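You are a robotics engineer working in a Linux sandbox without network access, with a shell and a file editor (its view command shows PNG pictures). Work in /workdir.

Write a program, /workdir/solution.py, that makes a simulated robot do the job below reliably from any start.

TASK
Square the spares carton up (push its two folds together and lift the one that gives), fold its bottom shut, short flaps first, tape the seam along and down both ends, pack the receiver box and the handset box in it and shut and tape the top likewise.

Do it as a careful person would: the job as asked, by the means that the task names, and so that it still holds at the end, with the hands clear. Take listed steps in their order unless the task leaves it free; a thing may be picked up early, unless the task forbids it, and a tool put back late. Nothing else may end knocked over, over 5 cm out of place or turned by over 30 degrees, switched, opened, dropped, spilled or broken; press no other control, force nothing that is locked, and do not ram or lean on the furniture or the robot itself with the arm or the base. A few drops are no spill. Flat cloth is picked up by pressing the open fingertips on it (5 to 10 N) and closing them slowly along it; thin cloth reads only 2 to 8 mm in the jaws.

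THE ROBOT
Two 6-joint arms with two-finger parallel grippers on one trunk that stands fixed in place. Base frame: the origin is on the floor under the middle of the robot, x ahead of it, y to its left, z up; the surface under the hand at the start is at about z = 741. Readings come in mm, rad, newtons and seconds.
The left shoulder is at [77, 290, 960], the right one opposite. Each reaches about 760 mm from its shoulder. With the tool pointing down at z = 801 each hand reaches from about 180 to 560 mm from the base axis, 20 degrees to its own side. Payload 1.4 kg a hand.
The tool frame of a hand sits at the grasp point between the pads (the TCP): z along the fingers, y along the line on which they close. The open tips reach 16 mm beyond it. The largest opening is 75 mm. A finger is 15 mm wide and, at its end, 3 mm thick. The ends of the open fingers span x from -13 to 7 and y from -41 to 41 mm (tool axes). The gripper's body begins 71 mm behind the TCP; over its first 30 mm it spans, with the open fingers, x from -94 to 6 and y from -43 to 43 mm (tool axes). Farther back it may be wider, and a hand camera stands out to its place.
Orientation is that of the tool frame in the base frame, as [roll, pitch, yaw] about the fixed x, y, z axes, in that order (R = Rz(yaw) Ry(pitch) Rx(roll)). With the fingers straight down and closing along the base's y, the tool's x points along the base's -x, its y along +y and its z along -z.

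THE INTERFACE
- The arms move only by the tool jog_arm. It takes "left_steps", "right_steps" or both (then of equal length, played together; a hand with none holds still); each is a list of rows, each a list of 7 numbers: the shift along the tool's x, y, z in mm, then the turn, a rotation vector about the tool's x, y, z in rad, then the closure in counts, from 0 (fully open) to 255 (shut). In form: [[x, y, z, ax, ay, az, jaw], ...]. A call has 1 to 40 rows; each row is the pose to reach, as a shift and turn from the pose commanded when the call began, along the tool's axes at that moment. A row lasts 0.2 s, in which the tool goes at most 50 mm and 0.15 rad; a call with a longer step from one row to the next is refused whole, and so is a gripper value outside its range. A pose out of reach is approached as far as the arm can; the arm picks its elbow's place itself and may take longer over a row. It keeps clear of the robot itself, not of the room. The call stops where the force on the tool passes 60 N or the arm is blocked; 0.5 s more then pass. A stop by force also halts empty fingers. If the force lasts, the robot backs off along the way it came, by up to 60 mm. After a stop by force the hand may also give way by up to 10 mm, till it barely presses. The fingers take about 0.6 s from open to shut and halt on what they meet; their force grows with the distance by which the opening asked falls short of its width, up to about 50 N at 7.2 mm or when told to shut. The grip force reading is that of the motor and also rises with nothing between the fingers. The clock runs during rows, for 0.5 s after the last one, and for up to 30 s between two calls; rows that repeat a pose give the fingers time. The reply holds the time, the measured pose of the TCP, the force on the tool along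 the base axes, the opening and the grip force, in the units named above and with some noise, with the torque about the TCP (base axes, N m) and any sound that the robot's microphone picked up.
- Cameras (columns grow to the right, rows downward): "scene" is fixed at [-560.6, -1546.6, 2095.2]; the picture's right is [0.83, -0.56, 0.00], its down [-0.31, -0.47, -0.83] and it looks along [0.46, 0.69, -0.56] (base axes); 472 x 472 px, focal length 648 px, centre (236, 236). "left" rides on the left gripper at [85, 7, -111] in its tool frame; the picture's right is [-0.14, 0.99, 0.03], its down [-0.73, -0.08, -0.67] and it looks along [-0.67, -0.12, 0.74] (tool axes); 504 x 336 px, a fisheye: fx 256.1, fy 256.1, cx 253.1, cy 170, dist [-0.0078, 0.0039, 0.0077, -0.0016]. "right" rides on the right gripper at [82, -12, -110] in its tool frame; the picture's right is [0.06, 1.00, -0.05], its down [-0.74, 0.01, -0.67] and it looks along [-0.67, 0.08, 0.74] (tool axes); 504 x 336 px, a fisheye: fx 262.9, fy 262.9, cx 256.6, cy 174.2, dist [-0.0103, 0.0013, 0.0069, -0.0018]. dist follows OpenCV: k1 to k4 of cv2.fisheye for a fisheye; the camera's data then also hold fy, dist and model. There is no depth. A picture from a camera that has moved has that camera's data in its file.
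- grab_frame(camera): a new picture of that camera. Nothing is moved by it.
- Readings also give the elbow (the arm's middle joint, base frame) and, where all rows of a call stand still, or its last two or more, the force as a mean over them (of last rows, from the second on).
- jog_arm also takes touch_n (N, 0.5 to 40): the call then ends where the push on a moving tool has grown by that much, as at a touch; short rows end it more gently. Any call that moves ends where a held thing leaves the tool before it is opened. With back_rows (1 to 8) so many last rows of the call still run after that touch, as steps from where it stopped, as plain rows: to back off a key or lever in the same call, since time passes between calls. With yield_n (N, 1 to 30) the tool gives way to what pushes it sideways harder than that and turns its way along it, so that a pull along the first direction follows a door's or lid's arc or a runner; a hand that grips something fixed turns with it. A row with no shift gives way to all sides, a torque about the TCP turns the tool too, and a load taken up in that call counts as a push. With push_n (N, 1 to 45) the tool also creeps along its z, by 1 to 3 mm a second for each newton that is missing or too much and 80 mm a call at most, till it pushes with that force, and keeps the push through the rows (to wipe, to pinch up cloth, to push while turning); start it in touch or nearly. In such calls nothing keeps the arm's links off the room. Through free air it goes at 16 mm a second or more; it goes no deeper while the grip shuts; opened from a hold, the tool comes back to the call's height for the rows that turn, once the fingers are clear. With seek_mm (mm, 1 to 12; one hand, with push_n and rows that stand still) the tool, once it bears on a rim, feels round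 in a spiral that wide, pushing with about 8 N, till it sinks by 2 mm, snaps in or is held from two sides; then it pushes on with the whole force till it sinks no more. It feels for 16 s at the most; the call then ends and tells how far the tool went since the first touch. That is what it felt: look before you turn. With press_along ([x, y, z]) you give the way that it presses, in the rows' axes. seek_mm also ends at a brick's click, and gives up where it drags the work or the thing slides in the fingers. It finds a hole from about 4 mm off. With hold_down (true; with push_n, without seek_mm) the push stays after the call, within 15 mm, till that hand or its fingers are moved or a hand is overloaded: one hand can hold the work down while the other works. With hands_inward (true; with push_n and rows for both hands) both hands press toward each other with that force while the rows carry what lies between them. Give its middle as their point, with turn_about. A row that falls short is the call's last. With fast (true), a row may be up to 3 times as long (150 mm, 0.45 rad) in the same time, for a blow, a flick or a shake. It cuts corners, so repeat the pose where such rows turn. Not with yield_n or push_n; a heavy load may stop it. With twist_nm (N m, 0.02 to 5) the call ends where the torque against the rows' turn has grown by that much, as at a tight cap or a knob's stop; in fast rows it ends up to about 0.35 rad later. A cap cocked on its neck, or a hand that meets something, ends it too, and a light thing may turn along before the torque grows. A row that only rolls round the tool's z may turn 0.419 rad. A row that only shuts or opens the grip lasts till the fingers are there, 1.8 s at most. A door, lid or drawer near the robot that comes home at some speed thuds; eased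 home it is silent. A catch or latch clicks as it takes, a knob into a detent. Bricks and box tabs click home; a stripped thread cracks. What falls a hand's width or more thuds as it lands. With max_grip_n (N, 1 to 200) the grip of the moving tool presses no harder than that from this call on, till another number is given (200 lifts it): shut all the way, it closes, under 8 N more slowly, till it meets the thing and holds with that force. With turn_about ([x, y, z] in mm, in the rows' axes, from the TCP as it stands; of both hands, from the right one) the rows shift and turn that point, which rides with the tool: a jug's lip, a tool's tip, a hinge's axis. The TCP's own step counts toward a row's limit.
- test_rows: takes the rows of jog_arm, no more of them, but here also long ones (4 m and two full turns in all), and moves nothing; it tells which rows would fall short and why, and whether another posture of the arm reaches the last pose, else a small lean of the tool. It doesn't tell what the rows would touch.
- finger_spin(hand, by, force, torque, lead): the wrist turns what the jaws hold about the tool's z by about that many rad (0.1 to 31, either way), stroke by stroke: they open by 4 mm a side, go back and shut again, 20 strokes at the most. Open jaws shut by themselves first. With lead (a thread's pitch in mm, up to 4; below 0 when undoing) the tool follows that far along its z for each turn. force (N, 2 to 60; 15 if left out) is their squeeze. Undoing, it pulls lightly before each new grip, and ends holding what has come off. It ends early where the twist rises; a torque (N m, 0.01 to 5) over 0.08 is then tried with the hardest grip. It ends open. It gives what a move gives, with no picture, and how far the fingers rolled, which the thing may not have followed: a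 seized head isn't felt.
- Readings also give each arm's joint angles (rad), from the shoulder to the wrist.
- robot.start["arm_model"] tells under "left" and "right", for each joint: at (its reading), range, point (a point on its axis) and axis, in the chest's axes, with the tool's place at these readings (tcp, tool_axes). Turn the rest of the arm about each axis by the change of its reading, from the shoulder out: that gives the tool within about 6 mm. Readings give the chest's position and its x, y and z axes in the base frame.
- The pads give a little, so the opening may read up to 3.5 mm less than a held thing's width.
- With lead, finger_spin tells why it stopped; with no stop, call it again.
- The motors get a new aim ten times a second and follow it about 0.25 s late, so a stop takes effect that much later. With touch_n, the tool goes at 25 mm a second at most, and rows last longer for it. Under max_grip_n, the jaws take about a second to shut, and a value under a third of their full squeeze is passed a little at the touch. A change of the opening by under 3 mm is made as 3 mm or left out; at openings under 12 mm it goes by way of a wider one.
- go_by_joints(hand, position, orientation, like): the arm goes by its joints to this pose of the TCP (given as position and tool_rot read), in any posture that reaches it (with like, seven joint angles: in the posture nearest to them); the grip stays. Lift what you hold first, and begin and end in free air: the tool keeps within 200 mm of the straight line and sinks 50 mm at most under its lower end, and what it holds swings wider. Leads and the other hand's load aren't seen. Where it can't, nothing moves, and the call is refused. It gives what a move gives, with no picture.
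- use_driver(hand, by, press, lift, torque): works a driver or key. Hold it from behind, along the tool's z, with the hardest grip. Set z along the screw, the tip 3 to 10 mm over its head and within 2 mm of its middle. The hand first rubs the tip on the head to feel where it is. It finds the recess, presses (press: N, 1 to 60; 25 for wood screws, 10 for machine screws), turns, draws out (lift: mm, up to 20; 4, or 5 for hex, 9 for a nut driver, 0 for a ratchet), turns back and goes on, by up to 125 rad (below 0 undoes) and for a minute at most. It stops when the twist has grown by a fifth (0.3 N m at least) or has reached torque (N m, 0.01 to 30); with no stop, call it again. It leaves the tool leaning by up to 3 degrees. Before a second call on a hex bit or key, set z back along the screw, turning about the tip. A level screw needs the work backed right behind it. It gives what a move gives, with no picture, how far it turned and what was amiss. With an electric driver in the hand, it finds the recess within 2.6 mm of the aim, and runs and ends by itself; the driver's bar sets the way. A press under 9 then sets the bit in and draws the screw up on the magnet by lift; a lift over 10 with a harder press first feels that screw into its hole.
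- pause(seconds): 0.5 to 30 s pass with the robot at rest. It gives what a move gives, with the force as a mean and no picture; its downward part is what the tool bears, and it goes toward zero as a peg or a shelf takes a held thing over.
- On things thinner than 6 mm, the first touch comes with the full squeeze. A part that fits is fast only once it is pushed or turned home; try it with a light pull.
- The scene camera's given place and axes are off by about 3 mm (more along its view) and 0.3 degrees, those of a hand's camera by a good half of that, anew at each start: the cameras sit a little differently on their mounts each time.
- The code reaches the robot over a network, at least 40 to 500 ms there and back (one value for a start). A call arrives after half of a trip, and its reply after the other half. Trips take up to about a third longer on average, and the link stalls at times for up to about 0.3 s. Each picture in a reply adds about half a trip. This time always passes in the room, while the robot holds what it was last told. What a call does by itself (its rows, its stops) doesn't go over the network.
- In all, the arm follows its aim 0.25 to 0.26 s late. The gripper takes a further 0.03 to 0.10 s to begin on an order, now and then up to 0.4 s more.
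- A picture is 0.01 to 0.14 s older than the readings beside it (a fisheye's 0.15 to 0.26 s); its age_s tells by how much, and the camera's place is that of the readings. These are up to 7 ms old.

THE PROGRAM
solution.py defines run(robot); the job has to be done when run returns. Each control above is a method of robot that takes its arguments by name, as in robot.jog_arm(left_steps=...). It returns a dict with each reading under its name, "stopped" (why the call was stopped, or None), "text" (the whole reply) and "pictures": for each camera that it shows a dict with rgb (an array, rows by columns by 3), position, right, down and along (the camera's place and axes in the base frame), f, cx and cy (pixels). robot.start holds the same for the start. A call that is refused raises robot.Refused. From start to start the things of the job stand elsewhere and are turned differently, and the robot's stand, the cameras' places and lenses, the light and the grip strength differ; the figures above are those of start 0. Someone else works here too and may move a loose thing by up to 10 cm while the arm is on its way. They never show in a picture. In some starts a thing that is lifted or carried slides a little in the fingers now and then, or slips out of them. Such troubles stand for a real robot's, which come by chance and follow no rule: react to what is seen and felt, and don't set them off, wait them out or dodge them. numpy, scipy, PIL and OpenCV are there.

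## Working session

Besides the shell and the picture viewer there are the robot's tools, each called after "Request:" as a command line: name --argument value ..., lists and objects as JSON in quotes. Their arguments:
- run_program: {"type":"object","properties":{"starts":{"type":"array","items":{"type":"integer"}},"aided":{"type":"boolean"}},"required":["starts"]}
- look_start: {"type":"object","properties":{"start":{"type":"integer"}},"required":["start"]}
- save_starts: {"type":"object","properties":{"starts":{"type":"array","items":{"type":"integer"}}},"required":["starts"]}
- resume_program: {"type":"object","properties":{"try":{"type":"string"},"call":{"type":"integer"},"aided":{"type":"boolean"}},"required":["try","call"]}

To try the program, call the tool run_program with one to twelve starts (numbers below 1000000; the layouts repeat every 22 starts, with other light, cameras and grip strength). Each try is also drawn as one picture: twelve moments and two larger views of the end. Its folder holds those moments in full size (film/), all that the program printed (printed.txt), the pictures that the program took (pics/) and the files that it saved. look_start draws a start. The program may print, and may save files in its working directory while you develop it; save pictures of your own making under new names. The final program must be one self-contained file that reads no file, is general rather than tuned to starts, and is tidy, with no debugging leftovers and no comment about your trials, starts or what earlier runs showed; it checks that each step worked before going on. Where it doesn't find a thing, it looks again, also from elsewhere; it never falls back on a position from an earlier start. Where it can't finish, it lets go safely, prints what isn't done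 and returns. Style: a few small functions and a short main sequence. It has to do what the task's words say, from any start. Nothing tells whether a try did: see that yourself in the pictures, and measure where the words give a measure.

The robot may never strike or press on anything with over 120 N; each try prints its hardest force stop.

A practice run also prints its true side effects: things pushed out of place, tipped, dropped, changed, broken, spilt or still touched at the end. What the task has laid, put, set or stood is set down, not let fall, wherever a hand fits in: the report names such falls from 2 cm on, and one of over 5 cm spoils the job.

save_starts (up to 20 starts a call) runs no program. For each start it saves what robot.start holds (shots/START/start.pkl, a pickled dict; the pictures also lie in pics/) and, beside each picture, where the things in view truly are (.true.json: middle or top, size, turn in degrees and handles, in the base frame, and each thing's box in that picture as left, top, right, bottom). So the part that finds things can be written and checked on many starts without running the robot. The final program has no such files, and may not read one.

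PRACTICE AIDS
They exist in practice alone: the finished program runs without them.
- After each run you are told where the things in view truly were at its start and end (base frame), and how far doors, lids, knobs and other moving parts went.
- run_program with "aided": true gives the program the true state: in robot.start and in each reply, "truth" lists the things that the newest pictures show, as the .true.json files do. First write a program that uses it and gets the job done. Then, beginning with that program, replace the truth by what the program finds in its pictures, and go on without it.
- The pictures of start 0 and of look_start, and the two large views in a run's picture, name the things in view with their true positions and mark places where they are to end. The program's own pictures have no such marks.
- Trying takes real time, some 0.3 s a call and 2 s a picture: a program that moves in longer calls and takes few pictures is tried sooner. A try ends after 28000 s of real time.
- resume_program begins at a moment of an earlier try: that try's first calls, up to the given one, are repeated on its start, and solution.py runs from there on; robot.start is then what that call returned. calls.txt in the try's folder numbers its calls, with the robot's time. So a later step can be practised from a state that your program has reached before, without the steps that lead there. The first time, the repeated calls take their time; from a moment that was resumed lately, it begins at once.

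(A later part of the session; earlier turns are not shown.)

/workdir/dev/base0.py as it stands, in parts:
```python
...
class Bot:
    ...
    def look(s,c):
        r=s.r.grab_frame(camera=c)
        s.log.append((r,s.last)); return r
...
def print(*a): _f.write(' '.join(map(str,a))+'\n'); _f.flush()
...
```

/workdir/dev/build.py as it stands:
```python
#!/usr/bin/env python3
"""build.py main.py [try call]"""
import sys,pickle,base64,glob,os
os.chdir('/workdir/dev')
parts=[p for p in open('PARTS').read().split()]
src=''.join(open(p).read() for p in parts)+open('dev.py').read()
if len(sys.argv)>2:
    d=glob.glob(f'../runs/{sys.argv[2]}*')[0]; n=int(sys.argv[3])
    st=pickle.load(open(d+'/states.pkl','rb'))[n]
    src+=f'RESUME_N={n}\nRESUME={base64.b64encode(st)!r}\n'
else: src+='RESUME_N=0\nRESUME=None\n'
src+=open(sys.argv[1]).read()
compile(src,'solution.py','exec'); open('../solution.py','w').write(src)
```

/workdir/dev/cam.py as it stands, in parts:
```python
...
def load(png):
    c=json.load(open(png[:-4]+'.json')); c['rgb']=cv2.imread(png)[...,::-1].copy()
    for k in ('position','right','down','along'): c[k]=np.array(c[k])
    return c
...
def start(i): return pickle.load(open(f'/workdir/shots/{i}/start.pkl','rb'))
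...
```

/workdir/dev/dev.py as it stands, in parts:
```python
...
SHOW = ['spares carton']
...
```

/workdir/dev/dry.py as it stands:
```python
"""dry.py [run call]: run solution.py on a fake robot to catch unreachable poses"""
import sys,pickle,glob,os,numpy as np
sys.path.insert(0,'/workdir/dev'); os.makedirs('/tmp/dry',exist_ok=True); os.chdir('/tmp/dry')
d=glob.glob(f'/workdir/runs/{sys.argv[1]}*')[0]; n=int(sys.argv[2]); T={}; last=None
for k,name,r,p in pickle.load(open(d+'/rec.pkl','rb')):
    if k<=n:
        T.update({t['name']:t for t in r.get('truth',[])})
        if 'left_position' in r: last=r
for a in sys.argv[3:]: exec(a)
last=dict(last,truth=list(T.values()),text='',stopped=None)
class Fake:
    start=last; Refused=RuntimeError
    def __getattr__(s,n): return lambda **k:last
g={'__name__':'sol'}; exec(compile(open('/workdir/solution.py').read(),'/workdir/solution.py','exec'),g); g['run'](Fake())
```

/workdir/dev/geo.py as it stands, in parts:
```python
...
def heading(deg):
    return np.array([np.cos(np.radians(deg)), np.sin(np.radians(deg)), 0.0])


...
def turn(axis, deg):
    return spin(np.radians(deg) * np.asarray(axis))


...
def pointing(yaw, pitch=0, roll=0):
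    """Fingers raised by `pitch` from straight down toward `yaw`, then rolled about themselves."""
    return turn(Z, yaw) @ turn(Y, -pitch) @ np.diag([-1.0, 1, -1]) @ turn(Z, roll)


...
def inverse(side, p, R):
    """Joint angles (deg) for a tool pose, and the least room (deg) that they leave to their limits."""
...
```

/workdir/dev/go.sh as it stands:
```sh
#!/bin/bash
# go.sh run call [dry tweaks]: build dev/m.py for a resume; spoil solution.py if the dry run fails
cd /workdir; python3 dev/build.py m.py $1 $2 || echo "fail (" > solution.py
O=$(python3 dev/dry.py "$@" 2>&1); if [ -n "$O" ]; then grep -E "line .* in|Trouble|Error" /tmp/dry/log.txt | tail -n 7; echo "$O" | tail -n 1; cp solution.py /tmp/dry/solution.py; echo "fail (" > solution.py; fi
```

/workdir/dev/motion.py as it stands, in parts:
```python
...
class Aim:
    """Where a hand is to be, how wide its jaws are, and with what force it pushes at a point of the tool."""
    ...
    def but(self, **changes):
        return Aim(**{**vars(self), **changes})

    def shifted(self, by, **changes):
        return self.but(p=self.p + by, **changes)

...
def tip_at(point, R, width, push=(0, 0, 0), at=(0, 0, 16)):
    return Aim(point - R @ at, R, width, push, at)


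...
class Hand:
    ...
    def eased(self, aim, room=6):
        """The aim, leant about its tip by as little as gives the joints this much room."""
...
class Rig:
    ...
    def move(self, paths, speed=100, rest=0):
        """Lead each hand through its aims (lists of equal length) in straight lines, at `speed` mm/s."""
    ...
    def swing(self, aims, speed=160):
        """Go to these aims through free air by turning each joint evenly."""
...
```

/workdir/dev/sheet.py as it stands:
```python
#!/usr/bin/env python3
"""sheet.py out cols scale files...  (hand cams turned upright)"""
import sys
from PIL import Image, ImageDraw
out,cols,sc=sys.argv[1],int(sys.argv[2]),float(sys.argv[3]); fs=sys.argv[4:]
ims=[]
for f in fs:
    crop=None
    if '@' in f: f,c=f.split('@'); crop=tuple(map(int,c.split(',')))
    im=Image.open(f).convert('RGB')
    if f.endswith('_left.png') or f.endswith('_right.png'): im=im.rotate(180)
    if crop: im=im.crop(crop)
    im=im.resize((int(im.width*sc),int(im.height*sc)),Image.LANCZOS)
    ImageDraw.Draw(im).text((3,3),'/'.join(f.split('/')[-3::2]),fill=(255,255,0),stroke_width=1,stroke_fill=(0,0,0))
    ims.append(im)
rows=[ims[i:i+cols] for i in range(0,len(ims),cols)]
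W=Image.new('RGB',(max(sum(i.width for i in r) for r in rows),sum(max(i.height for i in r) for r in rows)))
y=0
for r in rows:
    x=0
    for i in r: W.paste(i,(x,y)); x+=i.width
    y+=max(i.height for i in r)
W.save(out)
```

View /workdir/v/a.png

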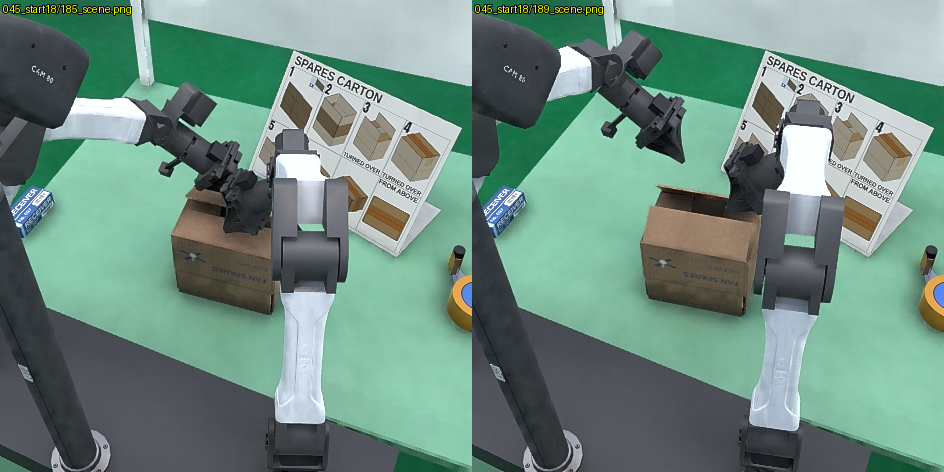

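```bash
cd /workdir; cp dev/m.py dev/m_long.py
cat > dev/m.py <<'E'
def gunR(d,n):
    d=heading(d); n=np.radians(n); gx=-Z*np.cos(n)+d*np.sin(n); gz=np.cross(Z,d); return np.c_[gx,np.cross(gz,gx),gz]
GR=np.array([-192,34,-3.]); GG=pointing(180,-5)
def gun(p,d,n,f=(0,0,0)): return tip_at(p,gunR(d,n)@GG,0,f,GG.T@-GR)
SHOW.append('blue tape gun')
def main(rig):
    L,Rh=rig.left,rig.right; look=lambda c='scene':rig.robot.grab_frame(camera=c)
    look(); c=np.array([442,-24,909.]); a=-79; u=heading(a); v=heading(a+90)
    hold=lambda z,w,f:tip_at(c-60*u+z*Z,pointing(a,33),w,-f*Z)
    rig.swing({L:hold(80,72,0),Rh:Aim([400,-370,950],pointing(30,20),75)})
    rig.move({L:[hold(40,72,0),hold(30,60,8),hold(15,42,12),hold(0,36,16)]},50)
    t=rig.robot.T['blue tape gun']; M=turn(Z,t['yaw']); roller=np.array(t['centre'])+M@[142,-51,0]
    g=tip_at(roller,M@GG,60,at=GG.T@-GR)
    rig.swing({Rh:Rh.eased(g.shifted(60*Z))}); rig.move({Rh:g}); rig.move({Rh:g.but(width=0)},rest=4)
    Rh.weight_at=GG.T@(np.array([-125,45,0])-GR); Rh.weight=4
    rig.move({Rh:Rh.eased(Rh.aim.shifted(100*Z-60*X))})
    d=a+180
    rig.swing({Rh:gun(c+200*u,d,10)}); look()
    rig.move({Rh:gun(c+130*u-50*Z,d,10)}); look('right')
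    rig.move({Rh:gun(c+115*u-50*Z,d,10,-4*u)},50,rest=2); look('right')
    rig.move({Rh:gun(c+115*u-20*Z,d,10,-4*u)},40)
    rig.move({Rh:gun(c+115*u,d,10,-4*u)},40); look('right')
    rig.move({Rh:[gun(c+112*u+8*Z,d,10,-3*u-3*Z),gun(c+104*u+11*Z,d,10,-5*Z)]},40)
    rig.move({Rh:gun(c+70*u+11*Z,d,10,-6*Z)},40)
    rig.move({Rh:gun(c+30*u+11*Z,d,15,-6*Z)},40); look('right'); look('left'); look()
E
dev/go.sh 045 140
```

```text
  File "/workdir/solution.py", line 343, in run
  File "/workdir/solution.py", line 361, in main
KeyError: 'blue tape gun'
KeyError: 'blue tape gun'
```

```bash
cd /workdir && ls dev runs | head -100 && cat dev/go.sh dev/last.sh dev/PARTS && cat dev/m.py
```

```text
dev:
PARTS
base0.py
build.py
cam.py
camerr.py
coll.py
dev.py
dry.py
geo.py
go.sh
gunk.py
kin.py
last.sh
layouts.py
log.txt
m.py
m_long.py
m_square.py
motion.py
sheet.py
t1.py
x1.py

runs:
003_start0
004_start0
005_start18
006_start18
007_start18
008_start19
009_start19
010_start19
011_start19
013_start19
014_start18
015_start18
016_start18
017_start18
018_start18
019_start18
020_start18
021_start18
022_start18
023_start18
023_start3
024_start18
025_start18
026_start18
027_start18
028_start18
029_start18
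030_start18
031_start18
032_start18
033_start18
034_start18
035_start18
036_start18
037_start18
038_start18
039_start18
040_start18
041_start18
042_start18
043_start18
044_start18
045_start18
#!/bin/bash
# go.sh run call [dry tweaks]: build dev/m.py for a resume; spoil solution.py if the dry run fails
cd /workdir; python3 dev/build.py m.py $1 $2 || echo "fail (" > solution.py
O=$(python3 dev/dry.py "$@" 2>&1); if [ -n "$O" ]; then grep -E "line .* in|Trouble|Error" /tmp/dry/log.txt | tail -n 7; echo "$O" | tail -n 1; cp solution.py /tmp/dry/solution.py; echo "fail (" > solution.py; fi
#!/bin/bash
# last.sh nlog npics cols scale : tail of the newest run's log, sheet of its last pictures
cd /workdir; R=$(ls -d runs/* | tail -1); date; echo $R; tail -n ${1:-30} $R/log.txt | cut -c1-220 | sed 's/\. / /g; s/\.\]/]/g; s/  */ /g; s/\[ /[/g'
[ "${2:-0}" -gt 0 ] && dev/sheet.py v/a.png ${3:-3} ${4:-1} $(ls $R/pics/*.png | tail -n $2); true
geo.py motion.py x1.py
def gunR(d,n):
    d=heading(d); n=np.radians(n); gx=-Z*np.cos(n)+d*np.sin(n); gz=np.cross(Z,d); return np.c_[gx,np.cross(gz,gx),gz]
GR=np.array([-192,34,-3.]); GG=pointing(180,-5)
def gun(p,d,n,f=(0,0,0)): return tip_at(p,gunR(d,n)@GG,0,f,GG.T@-GR)
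SHOW.append('blue tape gun')
def main(rig):
    L,Rh=rig.left,rig.right; look=lambda c='scene':rig.robot.grab_frame(camera=c)
    look(); c=np.array([442,-24,909.]); a=-79; u=heading(a); v=heading(a+90)
    hold=lambda z,w,f:tip_at(c-60*u+z*Z,pointing(a,33),w,-f*Z)
    rig.swing({L:hold(80,72,0),Rh:Aim([400,-370,950],pointing(30,20),75)})
    rig.move({L:[hold(40,72,0),hold(30,60,8),hold(15,42,12),hold(0,36,16)]},50)
    t=rig.robot.T['blue tape gun']; M=turn(Z,t['yaw']); roller=np.array(t['centre'])+M@[142,-51,0]
    g=tip_at(roller,M@GG,60,at=GG.T@-GR)
    rig.swing({Rh:Rh.eased(g.shifted(60*Z))}); rig.move({Rh:g}); rig.move({Rh:g.but(width=0)},rest=4)
    Rh.weight_at=GG.T@(np.array([-125,45,0])-GR); Rh.weight=4
    rig.move({Rh:Rh.eased(Rh.aim.shifted(100*Z-60*X))})
    d=a+180
    rig.swing({Rh:gun(c+200*u,d,10)}); look()
    rig.move({Rh:gun(c+130*u-50*Z,d,10)}); look('right')
    rig.move({Rh:gun(c+115*u-50*Z,d,10,-4*u)},50,rest=2); look('right')
    rig.move({Rh:gun(c+115*u-20*Z,d,10,-4*u)},40)
    rig.move({Rh:gun(c+115*u,d,10,-4*u)},40); look('right')
    rig.move({Rh:[gun(c+112*u+8*Z,d,10,-3*u-3*Z),gun(c+104*u+11*Z,d,10,-5*Z)]},40)
    rig.move({Rh:gun(c+70*u+11*Z,d,10,-6*Z)},40)
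    rig.move({Rh:gun(c+30*u+11*Z,d,15,-6*Z)},40); look('right'); look('left'); look()
```

```bash
cd /workdir && cat dev/geo.py dev/motion.py dev/dev.py
```

```text
import numpy as np
from scipy.spatial.transform import Rotation

X, Y, Z = np.eye(3)


def unit(v):
    return np.asarray(v, float) / np.linalg.norm(v)


def heading(deg):
    return np.array([np.cos(np.radians(deg)), np.sin(np.radians(deg)), 0.0])


def bearing(v):
    return np.degrees(np.arctan2(v[1], v[0]))


def wrap(deg, period=360):
    return (deg + period / 2) % period - period / 2


def spin(vector):
    """Rotation matrix of a rotation vector (rad)."""
    angle = np.linalg.norm(vector)
    x, y, z = np.asarray(vector) / max(angle, 1e-12)
    k = np.array([[0, -z, y], [z, 0, -x], [-y, x, 0]])
    return np.eye(3) + np.sin(angle) * k + (1 - np.cos(angle)) * k @ k


def turn(axis, deg):
    return spin(np.radians(deg) * np.asarray(axis))


def rotvec(matrix):
    return Rotation.from_matrix(matrix).as_rotvec()


def tool_axes(fingers, closing):
    """Tool orientation with z along `fingers` and y as near to `closing` as can be."""
    z = unit(fingers)
    x = unit(np.cross(closing, z))
    return np.c_[x, np.cross(z, x), z]


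def pointing(yaw, pitch=0, roll=0):
    """Fingers raised by `pitch` from straight down toward `yaw`, then rolled about themselves."""
    return turn(Z, yaw) @ turn(Y, -pitch) @ np.diag([-1.0, 1, -1]) @ turn(Z, roll)


SHOULDER = {"left": np.array([60.0, 300, 960]), "right": np.array([60.0, -300, 960])}
UPPER_ARM, FOREARM, WRIST_LINK = np.array([0, 0, 264.0]), np.array([245.0, 0, 60]), 74.0
WRIST_IN_TOOL = np.array([-44.0, 0, -166.3])
TOOL_ON_FLANGE = np.array([[0, 0, 1.0], [0, 1, 0], [-1, 0, 0]])
JOINT_LIMITS = np.array([[-140, 140], [-88, 118], [-70, 85], [-88, 88], [-88, 88], [-118, 118]])
JOINT_AXES = (Z, Y, Y, Y, Z, X)
JOINT_STIFFNESS = np.array([80e3, 80e3, 80e3, 10e3, 10e3, 10e3])
JOINT_LAG = np.array([0.22, 0.55, 0.5, 0.45, 0.4, 0.3])


def links(side, joints):
    """Origins and orientations of the six links at these joint angles (deg)."""
    offsets = (0 * X, 20 * X, UPPER_ARM, FOREARM, WRIST_LINK * X, 0 * X)
    p, R, out = SHOULDER[side], np.eye(3), []
    for offset, axis, angle in zip(offsets, JOINT_AXES, joints):
        p, R = p + R @ offset, R @ turn(axis, angle)
        out.append((p, R))
    return out


def forward(side, joints):
    p, R = links(side, joints)[-1]
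    R = R @ TOOL_ON_FLANGE
    return p - R @ WRIST_IN_TOOL, R


def inverse(side, p, R):
    """Joint angles (deg) for a tool pose, and the least room (deg) that they leave to their limits."""
    wrist = p + R @ WRIST_IN_TOOL - SHOULDER[side]
    swing = bearing(wrist)
    M = turn(Z, -swing) @ R @ TOOL_ON_FLANGE.T
    pitch = np.arctan2(-M[2, 0], M[0, 0])
    yaw, roll = np.arcsin(np.clip(M[1, 0], -1, 1)), np.arctan2(-M[1, 2], M[1, 1])
    out = np.hypot(*wrist[:2]) - 20 - WRIST_LINK * np.cos(pitch)
    up = wrist[2] + WRIST_LINK * np.sin(pitch)
    a, b, c = UPPER_ARM[2], np.linalg.norm(FOREARM), np.hypot(out, up)
    bend = np.arccos(np.clip((c * c - a * a - b * b) / (2 * a * b), -1, 1))
    lift = np.arctan2(out, up) - np.arctan2(b * np.sin(bend), a + b * np.cos(bend))
    elbow = bend - np.arctan2(FOREARM[0], FOREARM[2])
    joints = np.r_[swing, np.degrees([lift, elbow, pitch - lift - elbow, yaw, roll])]
    room = min((joints - JOINT_LIMITS[:, 0]).min(), (JOINT_LIMITS[:, 1] - joints).min())
    return joints, room - max(0, c - a - b)


class Trouble(Exception):
    """A step did not work."""


class Aim:
    """Where a hand is to be, how wide its jaws are, and with what force it pushes at a point of the tool."""

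    def __init__(self, p, R, width, push=(0, 0, 0), at=(0, 0, 16)):
        self.p, self.R, self.width = np.array(p, float), R, width
        self.push, self.at = np.array(push, float), np.array(at, float)

    def but(self, **changes):
        return Aim(**{**vars(self), **changes})

    def shifted(self, by, **changes):
        return self.but(p=self.p + by, **changes)

    def toward(self, other, share):
        R = self.R @ spin(share * rotvec(self.R.T @ other.R))
        return Aim(self.p + share * (other.p - self.p), R, self.width + share * (other.width - self.width),
                   self.push + share * (other.push - self.push), other.at)

    @property
    def tip(self):
        return self.p + self.R @ self.at


def tip_at(point, R, width, push=(0, 0, 0), at=(0, 0, 16)):
    return Aim(point - R @ at, R, width, push, at)


def give(side, joints, point, force):
    """How far (deg) the soft joints must be led ahead for the arm to exert this force at this point."""
    torques = [R @ axis @ np.cross(point - p, force) for (p, R), axis in zip(links(side, joints), JOINT_AXES)]
    return np.degrees(torques / JOINT_STIFFNESS)


class Hand:
    def __init__(self, rig, side):
        self.rig, self.side = rig, side
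        self.skew, self.offset = np.eye(3), np.zeros(3)
        self.weight, self.weight_at = 0.0, np.zeros(3)
        self.trim = np.zeros(6)
        self.commanded = self.reading()
        self.aim = Aim(*self.commanded, self.width())

    def reading(self):
        state = self.rig.state
        R = Rotation.from_euler("xyz", state[self.side + "_tool_rot"]).as_matrix()
        return np.array(state[self.side + "_position"]), R

    def width(self):
        return self.rig.state[self.side + "_grip_width"]

    def now(self):
        p, R = self.reading()
        return self.aim.but(p=p + self.offset, R=R @ self.skew)

    def joints(self, aim):
        return inverse(self.side, aim.p - self.offset, aim.R @ self.skew.T)

    def eased(self, aim, room=6):
        """The aim, leant about its tip by as little as gives the joints this much room."""
        for _ in range(40):
            if self.joints(aim)[1] >= room:
                break
            leans = [turn(unit(np.subtract(axis, 1)), 2) @ aim.R for axis in np.ndindex(3, 3, 3) if axis != (1, 1, 1)]
            aim = max((aim.but(p=aim.tip - R @ aim.at, R=R) for R in leans), key=lambda a: self.joints(a)[1])
        return aim

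    def felt(self):
        """The force that the hand exerts, from how far its joints lag behind their aim."""
        joints = self.joints(self.aim)[0]
        per_newton = np.transpose([give(self.side, joints, self.aim.tip, axis) for axis in (X, Y, Z)])
        return self.aim.push + np.linalg.lstsq(per_newton, joints - self.joints(self.now())[0], rcond=None)[0]

    def command(self, aim):
        joints, room = self.joints(aim)
        if room < 0:
            raise Trouble(f"the {self.side} hand cannot reach {aim.p.round()} {joints.round()}")
        load = (give(self.side, joints, aim.tip, aim.push)
                + give(self.side, joints, aim.p + aim.R @ self.weight_at, self.weight * Z))
        joints = joints + load + self.trim * (JOINT_LAG + 0.05 * abs(load))
        return forward(self.side, np.clip(joints, JOINT_LIMITS[:, 0] + 1, JOINT_LIMITS[:, 1] - 1))


class Rig:
    def __init__(self, robot):
        self.robot, self.state = robot, robot.start
        self.left, self.right = Hand(self, "left"), Hand(self, "right")

    def play(self, tracks):
        """Send one row for each aim of the tracks, which are of equal length."""
        for first in range(0, len(next(iter(tracks.values()))), 40):
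            rows = {}
            for hand, aims in tracks.items():
                p0, R0 = hand.commanded
                steps = rows[hand.side + "_steps"] = []
                for aim in aims[first:first + 40]:
                    hand.trim = np.clip(hand.trim + (hand.joints(aim)[0] - hand.joints(hand.aim)[0]) / 0.2, -1, 1)
                    p, R = hand.commanded = hand.command(aim)
                    hand.aim = aim
                    steps.append([*(R0.T @ (p - p0)).tolist(), *rotvec(R0.T @ R).tolist(),
                                  int(np.clip(round(255 * (1 - aim.width / 75)), 0, 255))])
            self.state = self.robot.jog_arm(**rows)
            if self.state["stopped"] or "short" in self.state["text"]:
                raise Trouble("stopped")

    def move(self, paths, speed=100, rest=0):
        """Lead each hand through its aims (lists of equal length) in straight lines, at `speed` mm/s."""
        paths = {hand: [hand.aim] + (way if isinstance(way, list) else [way]) for hand, way in paths.items()}
        tracks = {hand: [] for hand in paths}
        for leg in range(1, len(next(iter(paths.values())))):
            count = 1
            for hand, way in paths.items():
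                (p0, R0), (p1, R1) = hand.command(way[leg - 1]), hand.command(way[leg])
                length = max(np.linalg.norm(p1 - p0), 250 * np.linalg.norm(rotvec(R0.T @ R1)))
                count = max(count, int(np.ceil(length / min(0.2 * speed, 32))))
            for hand, way in paths.items():
                tracks[hand] += [way[leg - 1].toward(way[leg], (i + 1) / count) for i in range(count)]
        self.play({hand: track + track[-1:] * rest for hand, track in tracks.items()})

    def swing(self, aims, speed=160):
        """Go to these aims through free air by turning each joint evenly."""
        paths = {}
        for hand, aim in aims.items():
            start, end = hand.joints(hand.aim)[0], hand.joints(aim)[0]
            paths[hand] = []
            for share in np.linspace(0, 1, 7)[1:-1]:
                p, R = forward(hand.side, start + share * (end - start))
                paths[hand].append(hand.aim.toward(aim, share).but(p=p + hand.offset, R=R @ hand.skew))
            paths[hand].append(aim)
        self.move(paths, speed)


# ---------------- dev only ----------------
import pickle, base64, builtins, traceback
np.set_printoptions(precision=1, suppress=True, linewidth=250)
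_f = open('log.txt', 'w')
def log(*a): _f.write(' '.join(map(str, a)) + '\n'); _f.flush()
def _short(n): return n.replace('spares carton', 'c').replace(' flap', '').replace(' bottom', 'B').replace(' top', 'T').replace(' wall','W').replace('c ','').replace('front','f').replace('back','b').replace('left','l').replace('right','r')
class Spy:
    def __init__(s, robot, n=0):
        s.r, s.n, s.start, s.Refused, s.rig = robot, n, robot.start, robot.Refused, None
        s.T = {t['name']: t for t in robot.start.get('truth', [])}; s.states = {}; s.rec = []
    def __getattr__(s, name):
        def call(**kw):
            r = getattr(s.r, name)(**kw); s.n += 1
            s.T.update({t['name']: t for t in r.get('truth', [])})
            s.rec.append((s.n, name, {k: v for k, v in r.items() if k != 'pictures'}, {c: {k: v for k, v in p.items()} for c, p in r.get('pictures', {}).items()}))
            o = [f'#{s.n} {name[:4]}', kw.get('camera', r.get('time', ''))]
            if s.rig is not None:
                if 'left_position' in r:
                    s.rig.state = r
                    for h in (s.rig.left, s.rig.right):
                        if h.side + '_steps' in kw:
                            a = h.now(); o += [h.side[0].upper(), h.aim.tip.round(), 'e', a.tip - h.aim.tip, np.degrees(rotvec(a.R @ h.aim.R.T)).round(), 'w%.0f' % h.width(), 'f', h.felt()]
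                s.snap()
            ex = ' | '.join(l for l in r['text'].split('\n') if not l.startswith(('time:', 'left_', 'right_', 'chest ', 'right joints allow', 'left joints allow', 'taken')))
            if ex: o += ['TEXT', ex]
            log(*o)
            t = sorted(f"{_short(t['name'])}={t['now']:.0f}" for t in r.get('truth', []) if 'now' in t and abs(t['now']) > 2 and 'back wall' not in t['name'])
            t += [f"{t['name'][:3]}{[int(x) for x in t['centre']]}y{t.get('yaw',0):.0f}t{t.get('tilt','')}" for t in r.get('truth', []) if t['name'] in SHOW]
            if t and t != s.__dict__.get('_t'): log('        ', *t); s._t = t
            return r
        return call
    def snap(s):
        rig = s.rig; robot, state = rig.robot, rig.state
        rig.robot, rig.state = None, {k: v for k, v in state.items() if k not in ('pictures', 'truth', 'text')}
        s.states[s.n] = _dumps(rig); rig.robot, rig.state = robot, state
SHOW = ['spares carton']
import io
class _P(pickle.Pickler):
    def persistent_id(s, o):
        return o.__name__ if isinstance(o, type) and globals().get(o.__name__) is o and o.__module__ == __name__ else None
class _U(pickle.Unpickler):
    def persistent_load(s, n): return globals()[n]
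def _dumps(o):
    b = io.BytesIO(); _P(b).dump(o); return b.getvalue()
def run(robot):
    spy = Spy(robot, RESUME_N)
    try:
        if RESUME:
            rig = _U(io.BytesIO(base64.b64decode(RESUME))).load(); rig.robot = spy
        else:
            rig = Rig(spy)
        spy.rig = rig
        main(rig)
    except Exception:
        log(traceback.format_exc()); builtins.print(traceback.format_exc()[-600:])
    if spy.rig is not None: spy.snap()
    pickle.dump(spy.states, open('states.pkl', 'wb')); pickle.dump(spy.rec, open('rec.pkl', 'wb'))
```

```bash
cd /workdir && cat dev/x1.py dev/build.py dev/dry.py
```

```text
def upright(hand,point,across):
    options=[tool_axes(-Z,s*across) for s in(1,-1)]
    return max(options,key=lambda R:hand.joints(Aim(point,R,0))[1]-abs(hand.joints(Aim(point,R,0))[0][5])/10)
def park(rig,name,to):
    L=rig.left; t=rig.robot.T[name]; c=np.array(t['centre']); c[2]=rig.table+28
    g=Aim(c,upright(L,c,heading(t['yaw']+90)),75)
    rig.swing({L:g.shifted(70*Z)}); rig.move({L:g}); rig.move({L:g.but(width=t['size'][1]-4)},rest=3)
    rig.move({L:L.aim.shifted(70*Z)})
    p=np.r_[to,c[2]]; d=Aim(p,upright(L,p,Y),L.aim.width)
    rig.swing({L:d.shifted(70*Z)}); rig.move({L:d}); rig.move({L:d.but(width=75)},rest=2); rig.move({L:L.aim.shifted(100*Z)})
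def carton(rig):
    c=rig.robot.T['spares carton']; return np.r_[c['centre'][:2],rig.table],c['yaw']
def drag(rig,to,yaw):
    L,Rh=rig.left,rig.right; o,a=carton(rig)
    def on(o,a,f): return {L:tip_at(o-60*heading(a)+6*Z,pointing(a+90,10),50,-f*Z),Rh:tip_at(o+110*heading(a)+6*Z,pointing(a+90,10),50,-f*Z)}
    rig.swing({h:x.shifted(50*Z) for h,x in on(o,a,0).items()})
    rig.move(on(o,a,0)); rig.move(on(o,a,3))
    rig.move(on(np.r_[to,rig.table],yaw,3),60)
    rig.move({h:h.aim.shifted(60*Z,push=0*Z) for h in (L,Rh)})
def square(rig):
    L,Rh=rig.left,rig.right; o,a=carton(rig); u=heading(a); look=lambda c='scene':rig.robot.grab_frame(camera=c)
    stop=tip_at(o-120*u,pointing(a,50,-90),0); push=tip_at(o+265*u,pointing(a,-8),50,at=(7,0,16))
    rig.swing({L:stop.shifted(60*Z),Rh:push.shifted(60*Z)})
    rig.move({L:stop.but(push=-2*Z),Rh:push.but(push=-2*Z)})
    rig.move({L:stop.shifted(22*u,push=-4*Z),Rh:push.shifted(-25*u,push=-1*Z)},50)
    rig.move({L:L.aim.but(push=-10*Z+12*u),Rh:Rh.aim.but(push=-12*u)},50)
    def fold(deg,tilt,f,r=140,down=8):
        t=np.radians(deg); return tip_at(o+u*(102+r*np.cos(t))+Z*(r*np.sin(t)-down),pointing(a,tilt),50,f,(7,0,16))
    rig.move({Rh:fold(15,-8,-12*u)},30)
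    rig.move({Rh:fold(30,-8,-6*u,down=12),L:L.aim.but(push=-6*Z+6*u)},40)
    look()
    rig.move({Rh:fold(50,-8,-3*u,down=16),L:L.aim.but(push=-5*Z+3*u)},40)
    rig.move({Rh:[fold(70,-8,-2*u,down=20),fold(90,-8,-2*u,down=20)]},40)
    rig.move({Rh:[fold(105,-5,-2*u-1*Z,120,0),fold(120,0,-2*u-3*Z,120,0)]},40)
    look()
    rig.move({L:stop.shifted(-90*u+15*Z)},60)
    for d in (130,140,150):
        rig.move({Rh:fold(d,0,-3*Z,120,-4)},40)
    look()
    rig.move({Rh:[fold(d,-5,0*Z,120,-4) for d in(135,120,105,90)]},50)
    rig.move({Rh:Rh.aim.shifted(60*u+20*Z)},50)
    look()
def clampR(side,a,phi,beta):
    s=1 if side=='left' else -1
    return turn(Z,a+90)@turn(Y,phi)@tool_axes(-s*Y,s*X)@turn(Y,-beta)
def clamp(rig,c,a,phi,gap,f,beta=28,w=50):
    return {h:tip_at(c-s*(102+gap)*heading(a),clampR(h.side,a,phi,beta),w,s*f*heading(a)) for h,s in((rig.left,1),(rig.right,-1))}
def standup(rig,to,a1,hd=-52):
    L=rig.left; o,a0=carton(rig); R0=pointing(hd,90,90); g=np.array([-84,0,71.]); o1=np.r_[to,rig.table]
    def at(t,z,w=0):
        k=max(0,t-10)/80; M=turn(Z,a0+k*(a1-a0)+90)@turn(Y,t); return Aim(o+k*(o1-o)+z*Z+M@g,M@R0,w)
    first=at(10,72,50).but(p=at(0,72).p)
    rig.swing({L:first.shifted(-75*heading(a0+90-20)+60*Z)})
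    rig.move({L:[first.shifted(-75*heading(a0+90-20)),first]})
    rig.robot.grab_frame(camera='scene')
    rig.move({L:first.but(width=0)},rest=4)
    for t,z in((15,115),(30,140),(60,155),(90,140)): rig.move({L:at(t,z)})
    rig.robot.grab_frame(camera='scene')
    rig.move({L:at(90,120)},40)
    rig.move({L:at(90,120,50)},rest=3)
    rig.move({L:L.aim.shifted(70*Z+50*Y)})
#!/usr/bin/env python3
"""build.py main.py [try call]"""
import sys,pickle,base64,glob,os
os.chdir('/workdir/dev')
parts=[p for p in open('PARTS').read().split()]
src=''.join(open(p).read() for p in parts)+open('dev.py').read()
if len(sys.argv)>2:
    d=glob.glob(f'../runs/{sys.argv[2]}*')[0]; n=int(sys.argv[3])
    st=pickle.load(open(d+'/states.pkl','rb'))[n]
    src+=f'RESUME_N={n}\nRESUME={base64.b64encode(st)!r}\n'
else: src+='RESUME_N=0\nRESUME=None\n'
src+=open(sys.argv[1]).read()
compile(src,'solution.py','exec'); open('../solution.py','w').write(src)
"""dry.py [run call]: run solution.py on a fake robot to catch unreachable poses"""
import sys,pickle,glob,os,numpy as np
sys.path.insert(0,'/workdir/dev'); os.makedirs('/tmp/dry',exist_ok=True); os.chdir('/tmp/dry')
d=glob.glob(f'/workdir/runs/{sys.argv[1]}*')[0]; n=int(sys.argv[2]); T={}; last=None
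for k,name,r,p in pickle.load(open(d+'/rec.pkl','rb')):
    if k<=n:
        T.update({t['name']:t for t in r.get('truth',[])})
        if 'left_position' in r: last=r
for a in sys.argv[3:]: exec(a)
last=dict(last,truth=list(T.values()),text='',stopped=None)
class Fake:
    start=last; Refused=RuntimeError
    def __getattr__(s,n): return lambda **k:last
g={'__name__':'sol'}; exec(compile(open('/workdir/solution.py').read(),'/workdir/solution.py','exec'),g); g['run'](Fake())
```

```bash
cd /workdir && sed -i "s/t=rig.robot.T\['blue tape gun'\]/t=dict(centre=[559,-539,764],yaw=61)/" dev/m.py && dev/go.sh 045 140; head -c 100 solution.py
```

```text
  File "/workdir/solution.py", line 343, in run
  File "/workdir/solution.py", line 363, in main
  File "/workdir/solution.py", line 210, in move
  File "/workdir/solution.py", line 174, in command
    raise Trouble(f"the {self.side} hand cannot reach {aim.p.round()} {joints.round()}")
sol.Trouble: the right hand cannot reach [ 550. -591.  761.] [-37.  86. -76.  81.   5.  82.]
sol.Trouble: the right hand cannot reach [ 550. -591.  761.] [-37.  86. -76.  81.   5.  82.]
fail (
```

```bash
cd /workdir && python3 -c "
import pickle,numpy as np
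s=pickle.load(open('shots/18/start.pkl','rb'))
m=s['arm_model']['right']
print(type(m), m.keys() if isinstance(m,dict) else '')
for j in m['joints']: print(np.degrees(j['range']).round(), j['axis'])
"; cat dev/gunk.py; python3 dev/layouts.py | cut -c1-200
```

```text
<class 'dict'> dict_keys(['at', 'range', 'point', 'axis', 'slides', 'tcp', 'tool_axes'])
from coll import *
def gunR(d,n):
    d=heading(d); n=np.radians(n); gx=-Z*np.cos(n)+d*np.sin(n); gz=np.cross(Z,d); return np.c_[gx,np.cross(gz,gx),gz]
def grasp(tau): return np.array([-192,34,-3.]),pointing(180,-tau)
def tapepath(c,d,top):
    D=heading(d); c=np.r_[c,top]
    return [(c-114*D-45*Z,8),(c-114*D+12*Z,5),(c+12*Z,-30),(c+114*D+12*Z,-58),(c+114*D-45*Z,-62),(c+120*D-45*Z,-25)]
def room(c,d,tau,tops=(912,842)):
    g,G=grasp(tau); m=[]
    for top in tops:
        for p,n in tapepath(c,d,top):
            R=gunR(d,n); m.append(inverse('right',p+R@g,R@G)[1])
    return min(m)
if __name__=='__main__':
  for tau in (-20,0,15,30):
    print('tau',tau)
    for d in range(0,360,20):
        r=sorted(((room((x,y),d,tau),x,y) for x in range(400,581,45) for y in range(-200,101,50)),reverse=True)
        if r[0][0]>0: print('  d',d,[(int(a),x,y) for a,x,y in r[:4]],sum(a>8 for a,_,_ in r),'at(480,-30): %d'%room((480,-30),d,tau))
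0 spa [463, -87] -50 rec [378, 126] 130 han [335, 259] -109 blu [470, -513] 56
1 spa [530, -70] -137 rec [657, 108] 4 han [475, 170] 89
2 rec [329, 79] 125 han [567, 162] -49 blu [491, -517] 31
3 spa [496, -247] -101 rec [484, -4] -72 han [613, 5] 144
4 spa [360, -103] -82 rec [351, 235] -173 han [502, 103] 174 blu [540, -496] 19
5 spa [544, -252] -98 rec [484, -12] 19 han [663, 89] -134
6 spa [492, -257] -92 rec [612, -33] 74 han [620, 138] 0
7 spa [390, -77] -94 rec [427, 192] -82 han [577, 160] -27
8 spa [463, -204] -98 rec [382, 45] 90 han [602, -14] -68
9 spa [450, -85] -69 rec [386, 134] -41 han [598, 100] 53 blu [591, -473] -16
10 spa [491, -192] -87 rec [450, 197] -121 han [440, 0] -95
11 spa [513, -141] -122 rec [459, 185] -13 han [582, 79] 7
12 spa [524, -95] -111 rec [343, 121] 98 han [472, 122] 85
13 spa [424, -281] 25 rec [518, -39] 68 han [356, -39] -100 blu [443, -619] 30
14 spa [425, -78] -108 rec [475, 101] -59 han [638, 96] -160 blu [472, -540] 44
15 spa [449, -185] -76 rec [375, 235] 150 han [457, 122] 174
16 spa [378, -114] -26 rec [277, 82] 80 han [429, 195] -11 blu [580, -513] 46
17 spa [468, -112] -122 rec [656, 91] 177 han [401, 180] 81
18 spa [400, -87] -86 rec [541, 118] 78 han [370, 162] 178 car [798, -151] -107
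19 spa [430, 17] -74 rec [424, 266] -47 han [661, 218] 143 blu [503, -358] 2
20 spa [493, -108] -78 rec [354, 100] -170 han [568, 137] -28
21 spa [469, -154] -85 rec [401, 78] -115 han [555, 38] 174Traceback (most recent call last):
  File "<string>", line 6, in <module>
    for j in m['joints']: print(np.degrees(j['range']).round(), j['axis'])
             ~^^^^^^^^^^
KeyError: 'joints'
```

```bash
cd /workdir && python3 -c "
import pickle,numpy as np
s=pickle.load(open('shots/18/start.pkl','rb'))
m=s['arm_model']['right']
print(np.degrees(m['range']).round(), np.degrees(m['at']).round(1), np.round(m['axis'],2))
import sys; sys.path.insert(0,'dev')
from geo import *
print(inverse('right',np.array(s['right_position']),Rotation.from_euler('xyz',s['right_tool_rot']).as_matrix()))
"; ls shots/0/pics; ls runs/003_start0 runs/003_start0/pics | head -60
```

```text
[[-148.  173.]
 [ -88.  118.]
 [   0.    0.]
 [   2.  175.]
 [ -88.   88.]
 [   2.  178.]
 [-118.  118.]] [22.7 23.2  0.  83.8 72.9 89.6 22.6] [[ 0.    0.    1.  ]
 [-0.39  0.92  0.  ]
 [ 0.    0.    0.  ]
 [-0.39  0.92  0.  ]
 [-0.39  0.92  0.  ]
 [-0.92 -0.39 -0.  ]
 [-0.    0.01 -1.  ]]
(array([22.65102379, 23.16072226, -6.18909383, 72.86107036,  0.40157099,
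       22.61765353]), np.float64(15.138929639432163))
000_left.json
000_left.png
000_left.true.json
000_right.json
000_right.png
000_right.true.json
000_scene.json
000_scene.png
000_scene.true.json
runs/003_start0:
calls.txt
film
film.png
log.pkl
pics
printed.txt
solution.py

runs/003_start0/pics:
000_left.json
000_left.png
000_right.json
000_right.png
000_scene.json
000_scene.png
002_right.json
002_right.png
004_right.json
004_right.png
006_right.json
006_right.png
009_right.json
009_right.png
013_right.json
013_right.png
015_right.json
015_right.png
018_right.json
018_right.png
020_right.json
020_right.png
022_right.json
022_right.png
024_right.json
024_right.png
025_scene.json
025_scene.png
027_right.json
027_right.png
028_left.json
028_left.png
031_right.json
031_right.png
```

```bash
cd /workdir && sed -i "s/g=tip_at(roller,M@GG,60,at=GG.T@-GR)/g=Rh.eased(tip_at(roller,M@GG,60,at=GG.T@-GR).but(at=(0,0,0)),2); log(g.R)/" dev/m.py && dev/go.sh 045 140; head -c 100 solution.py; grep -A3 '^\[\[' /tmp/dry/log.txt
```

```text
import numpy as np
from scipy.spatial.transform import Rotation

X, Y, Z = np.eye(3)


def unit(v):
[[ 0.5  0.9  0.2]
 [ 0.9 -0.5 -0.1]
 [ 0.   0.2 -1. ]]
#144 jog_ 298.5 R [ 550. -591.  821.] e [-137.   494.5  190.5] [  34.   66. -143.] w0 f [ -0.7 -52.7 -47.4]
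```

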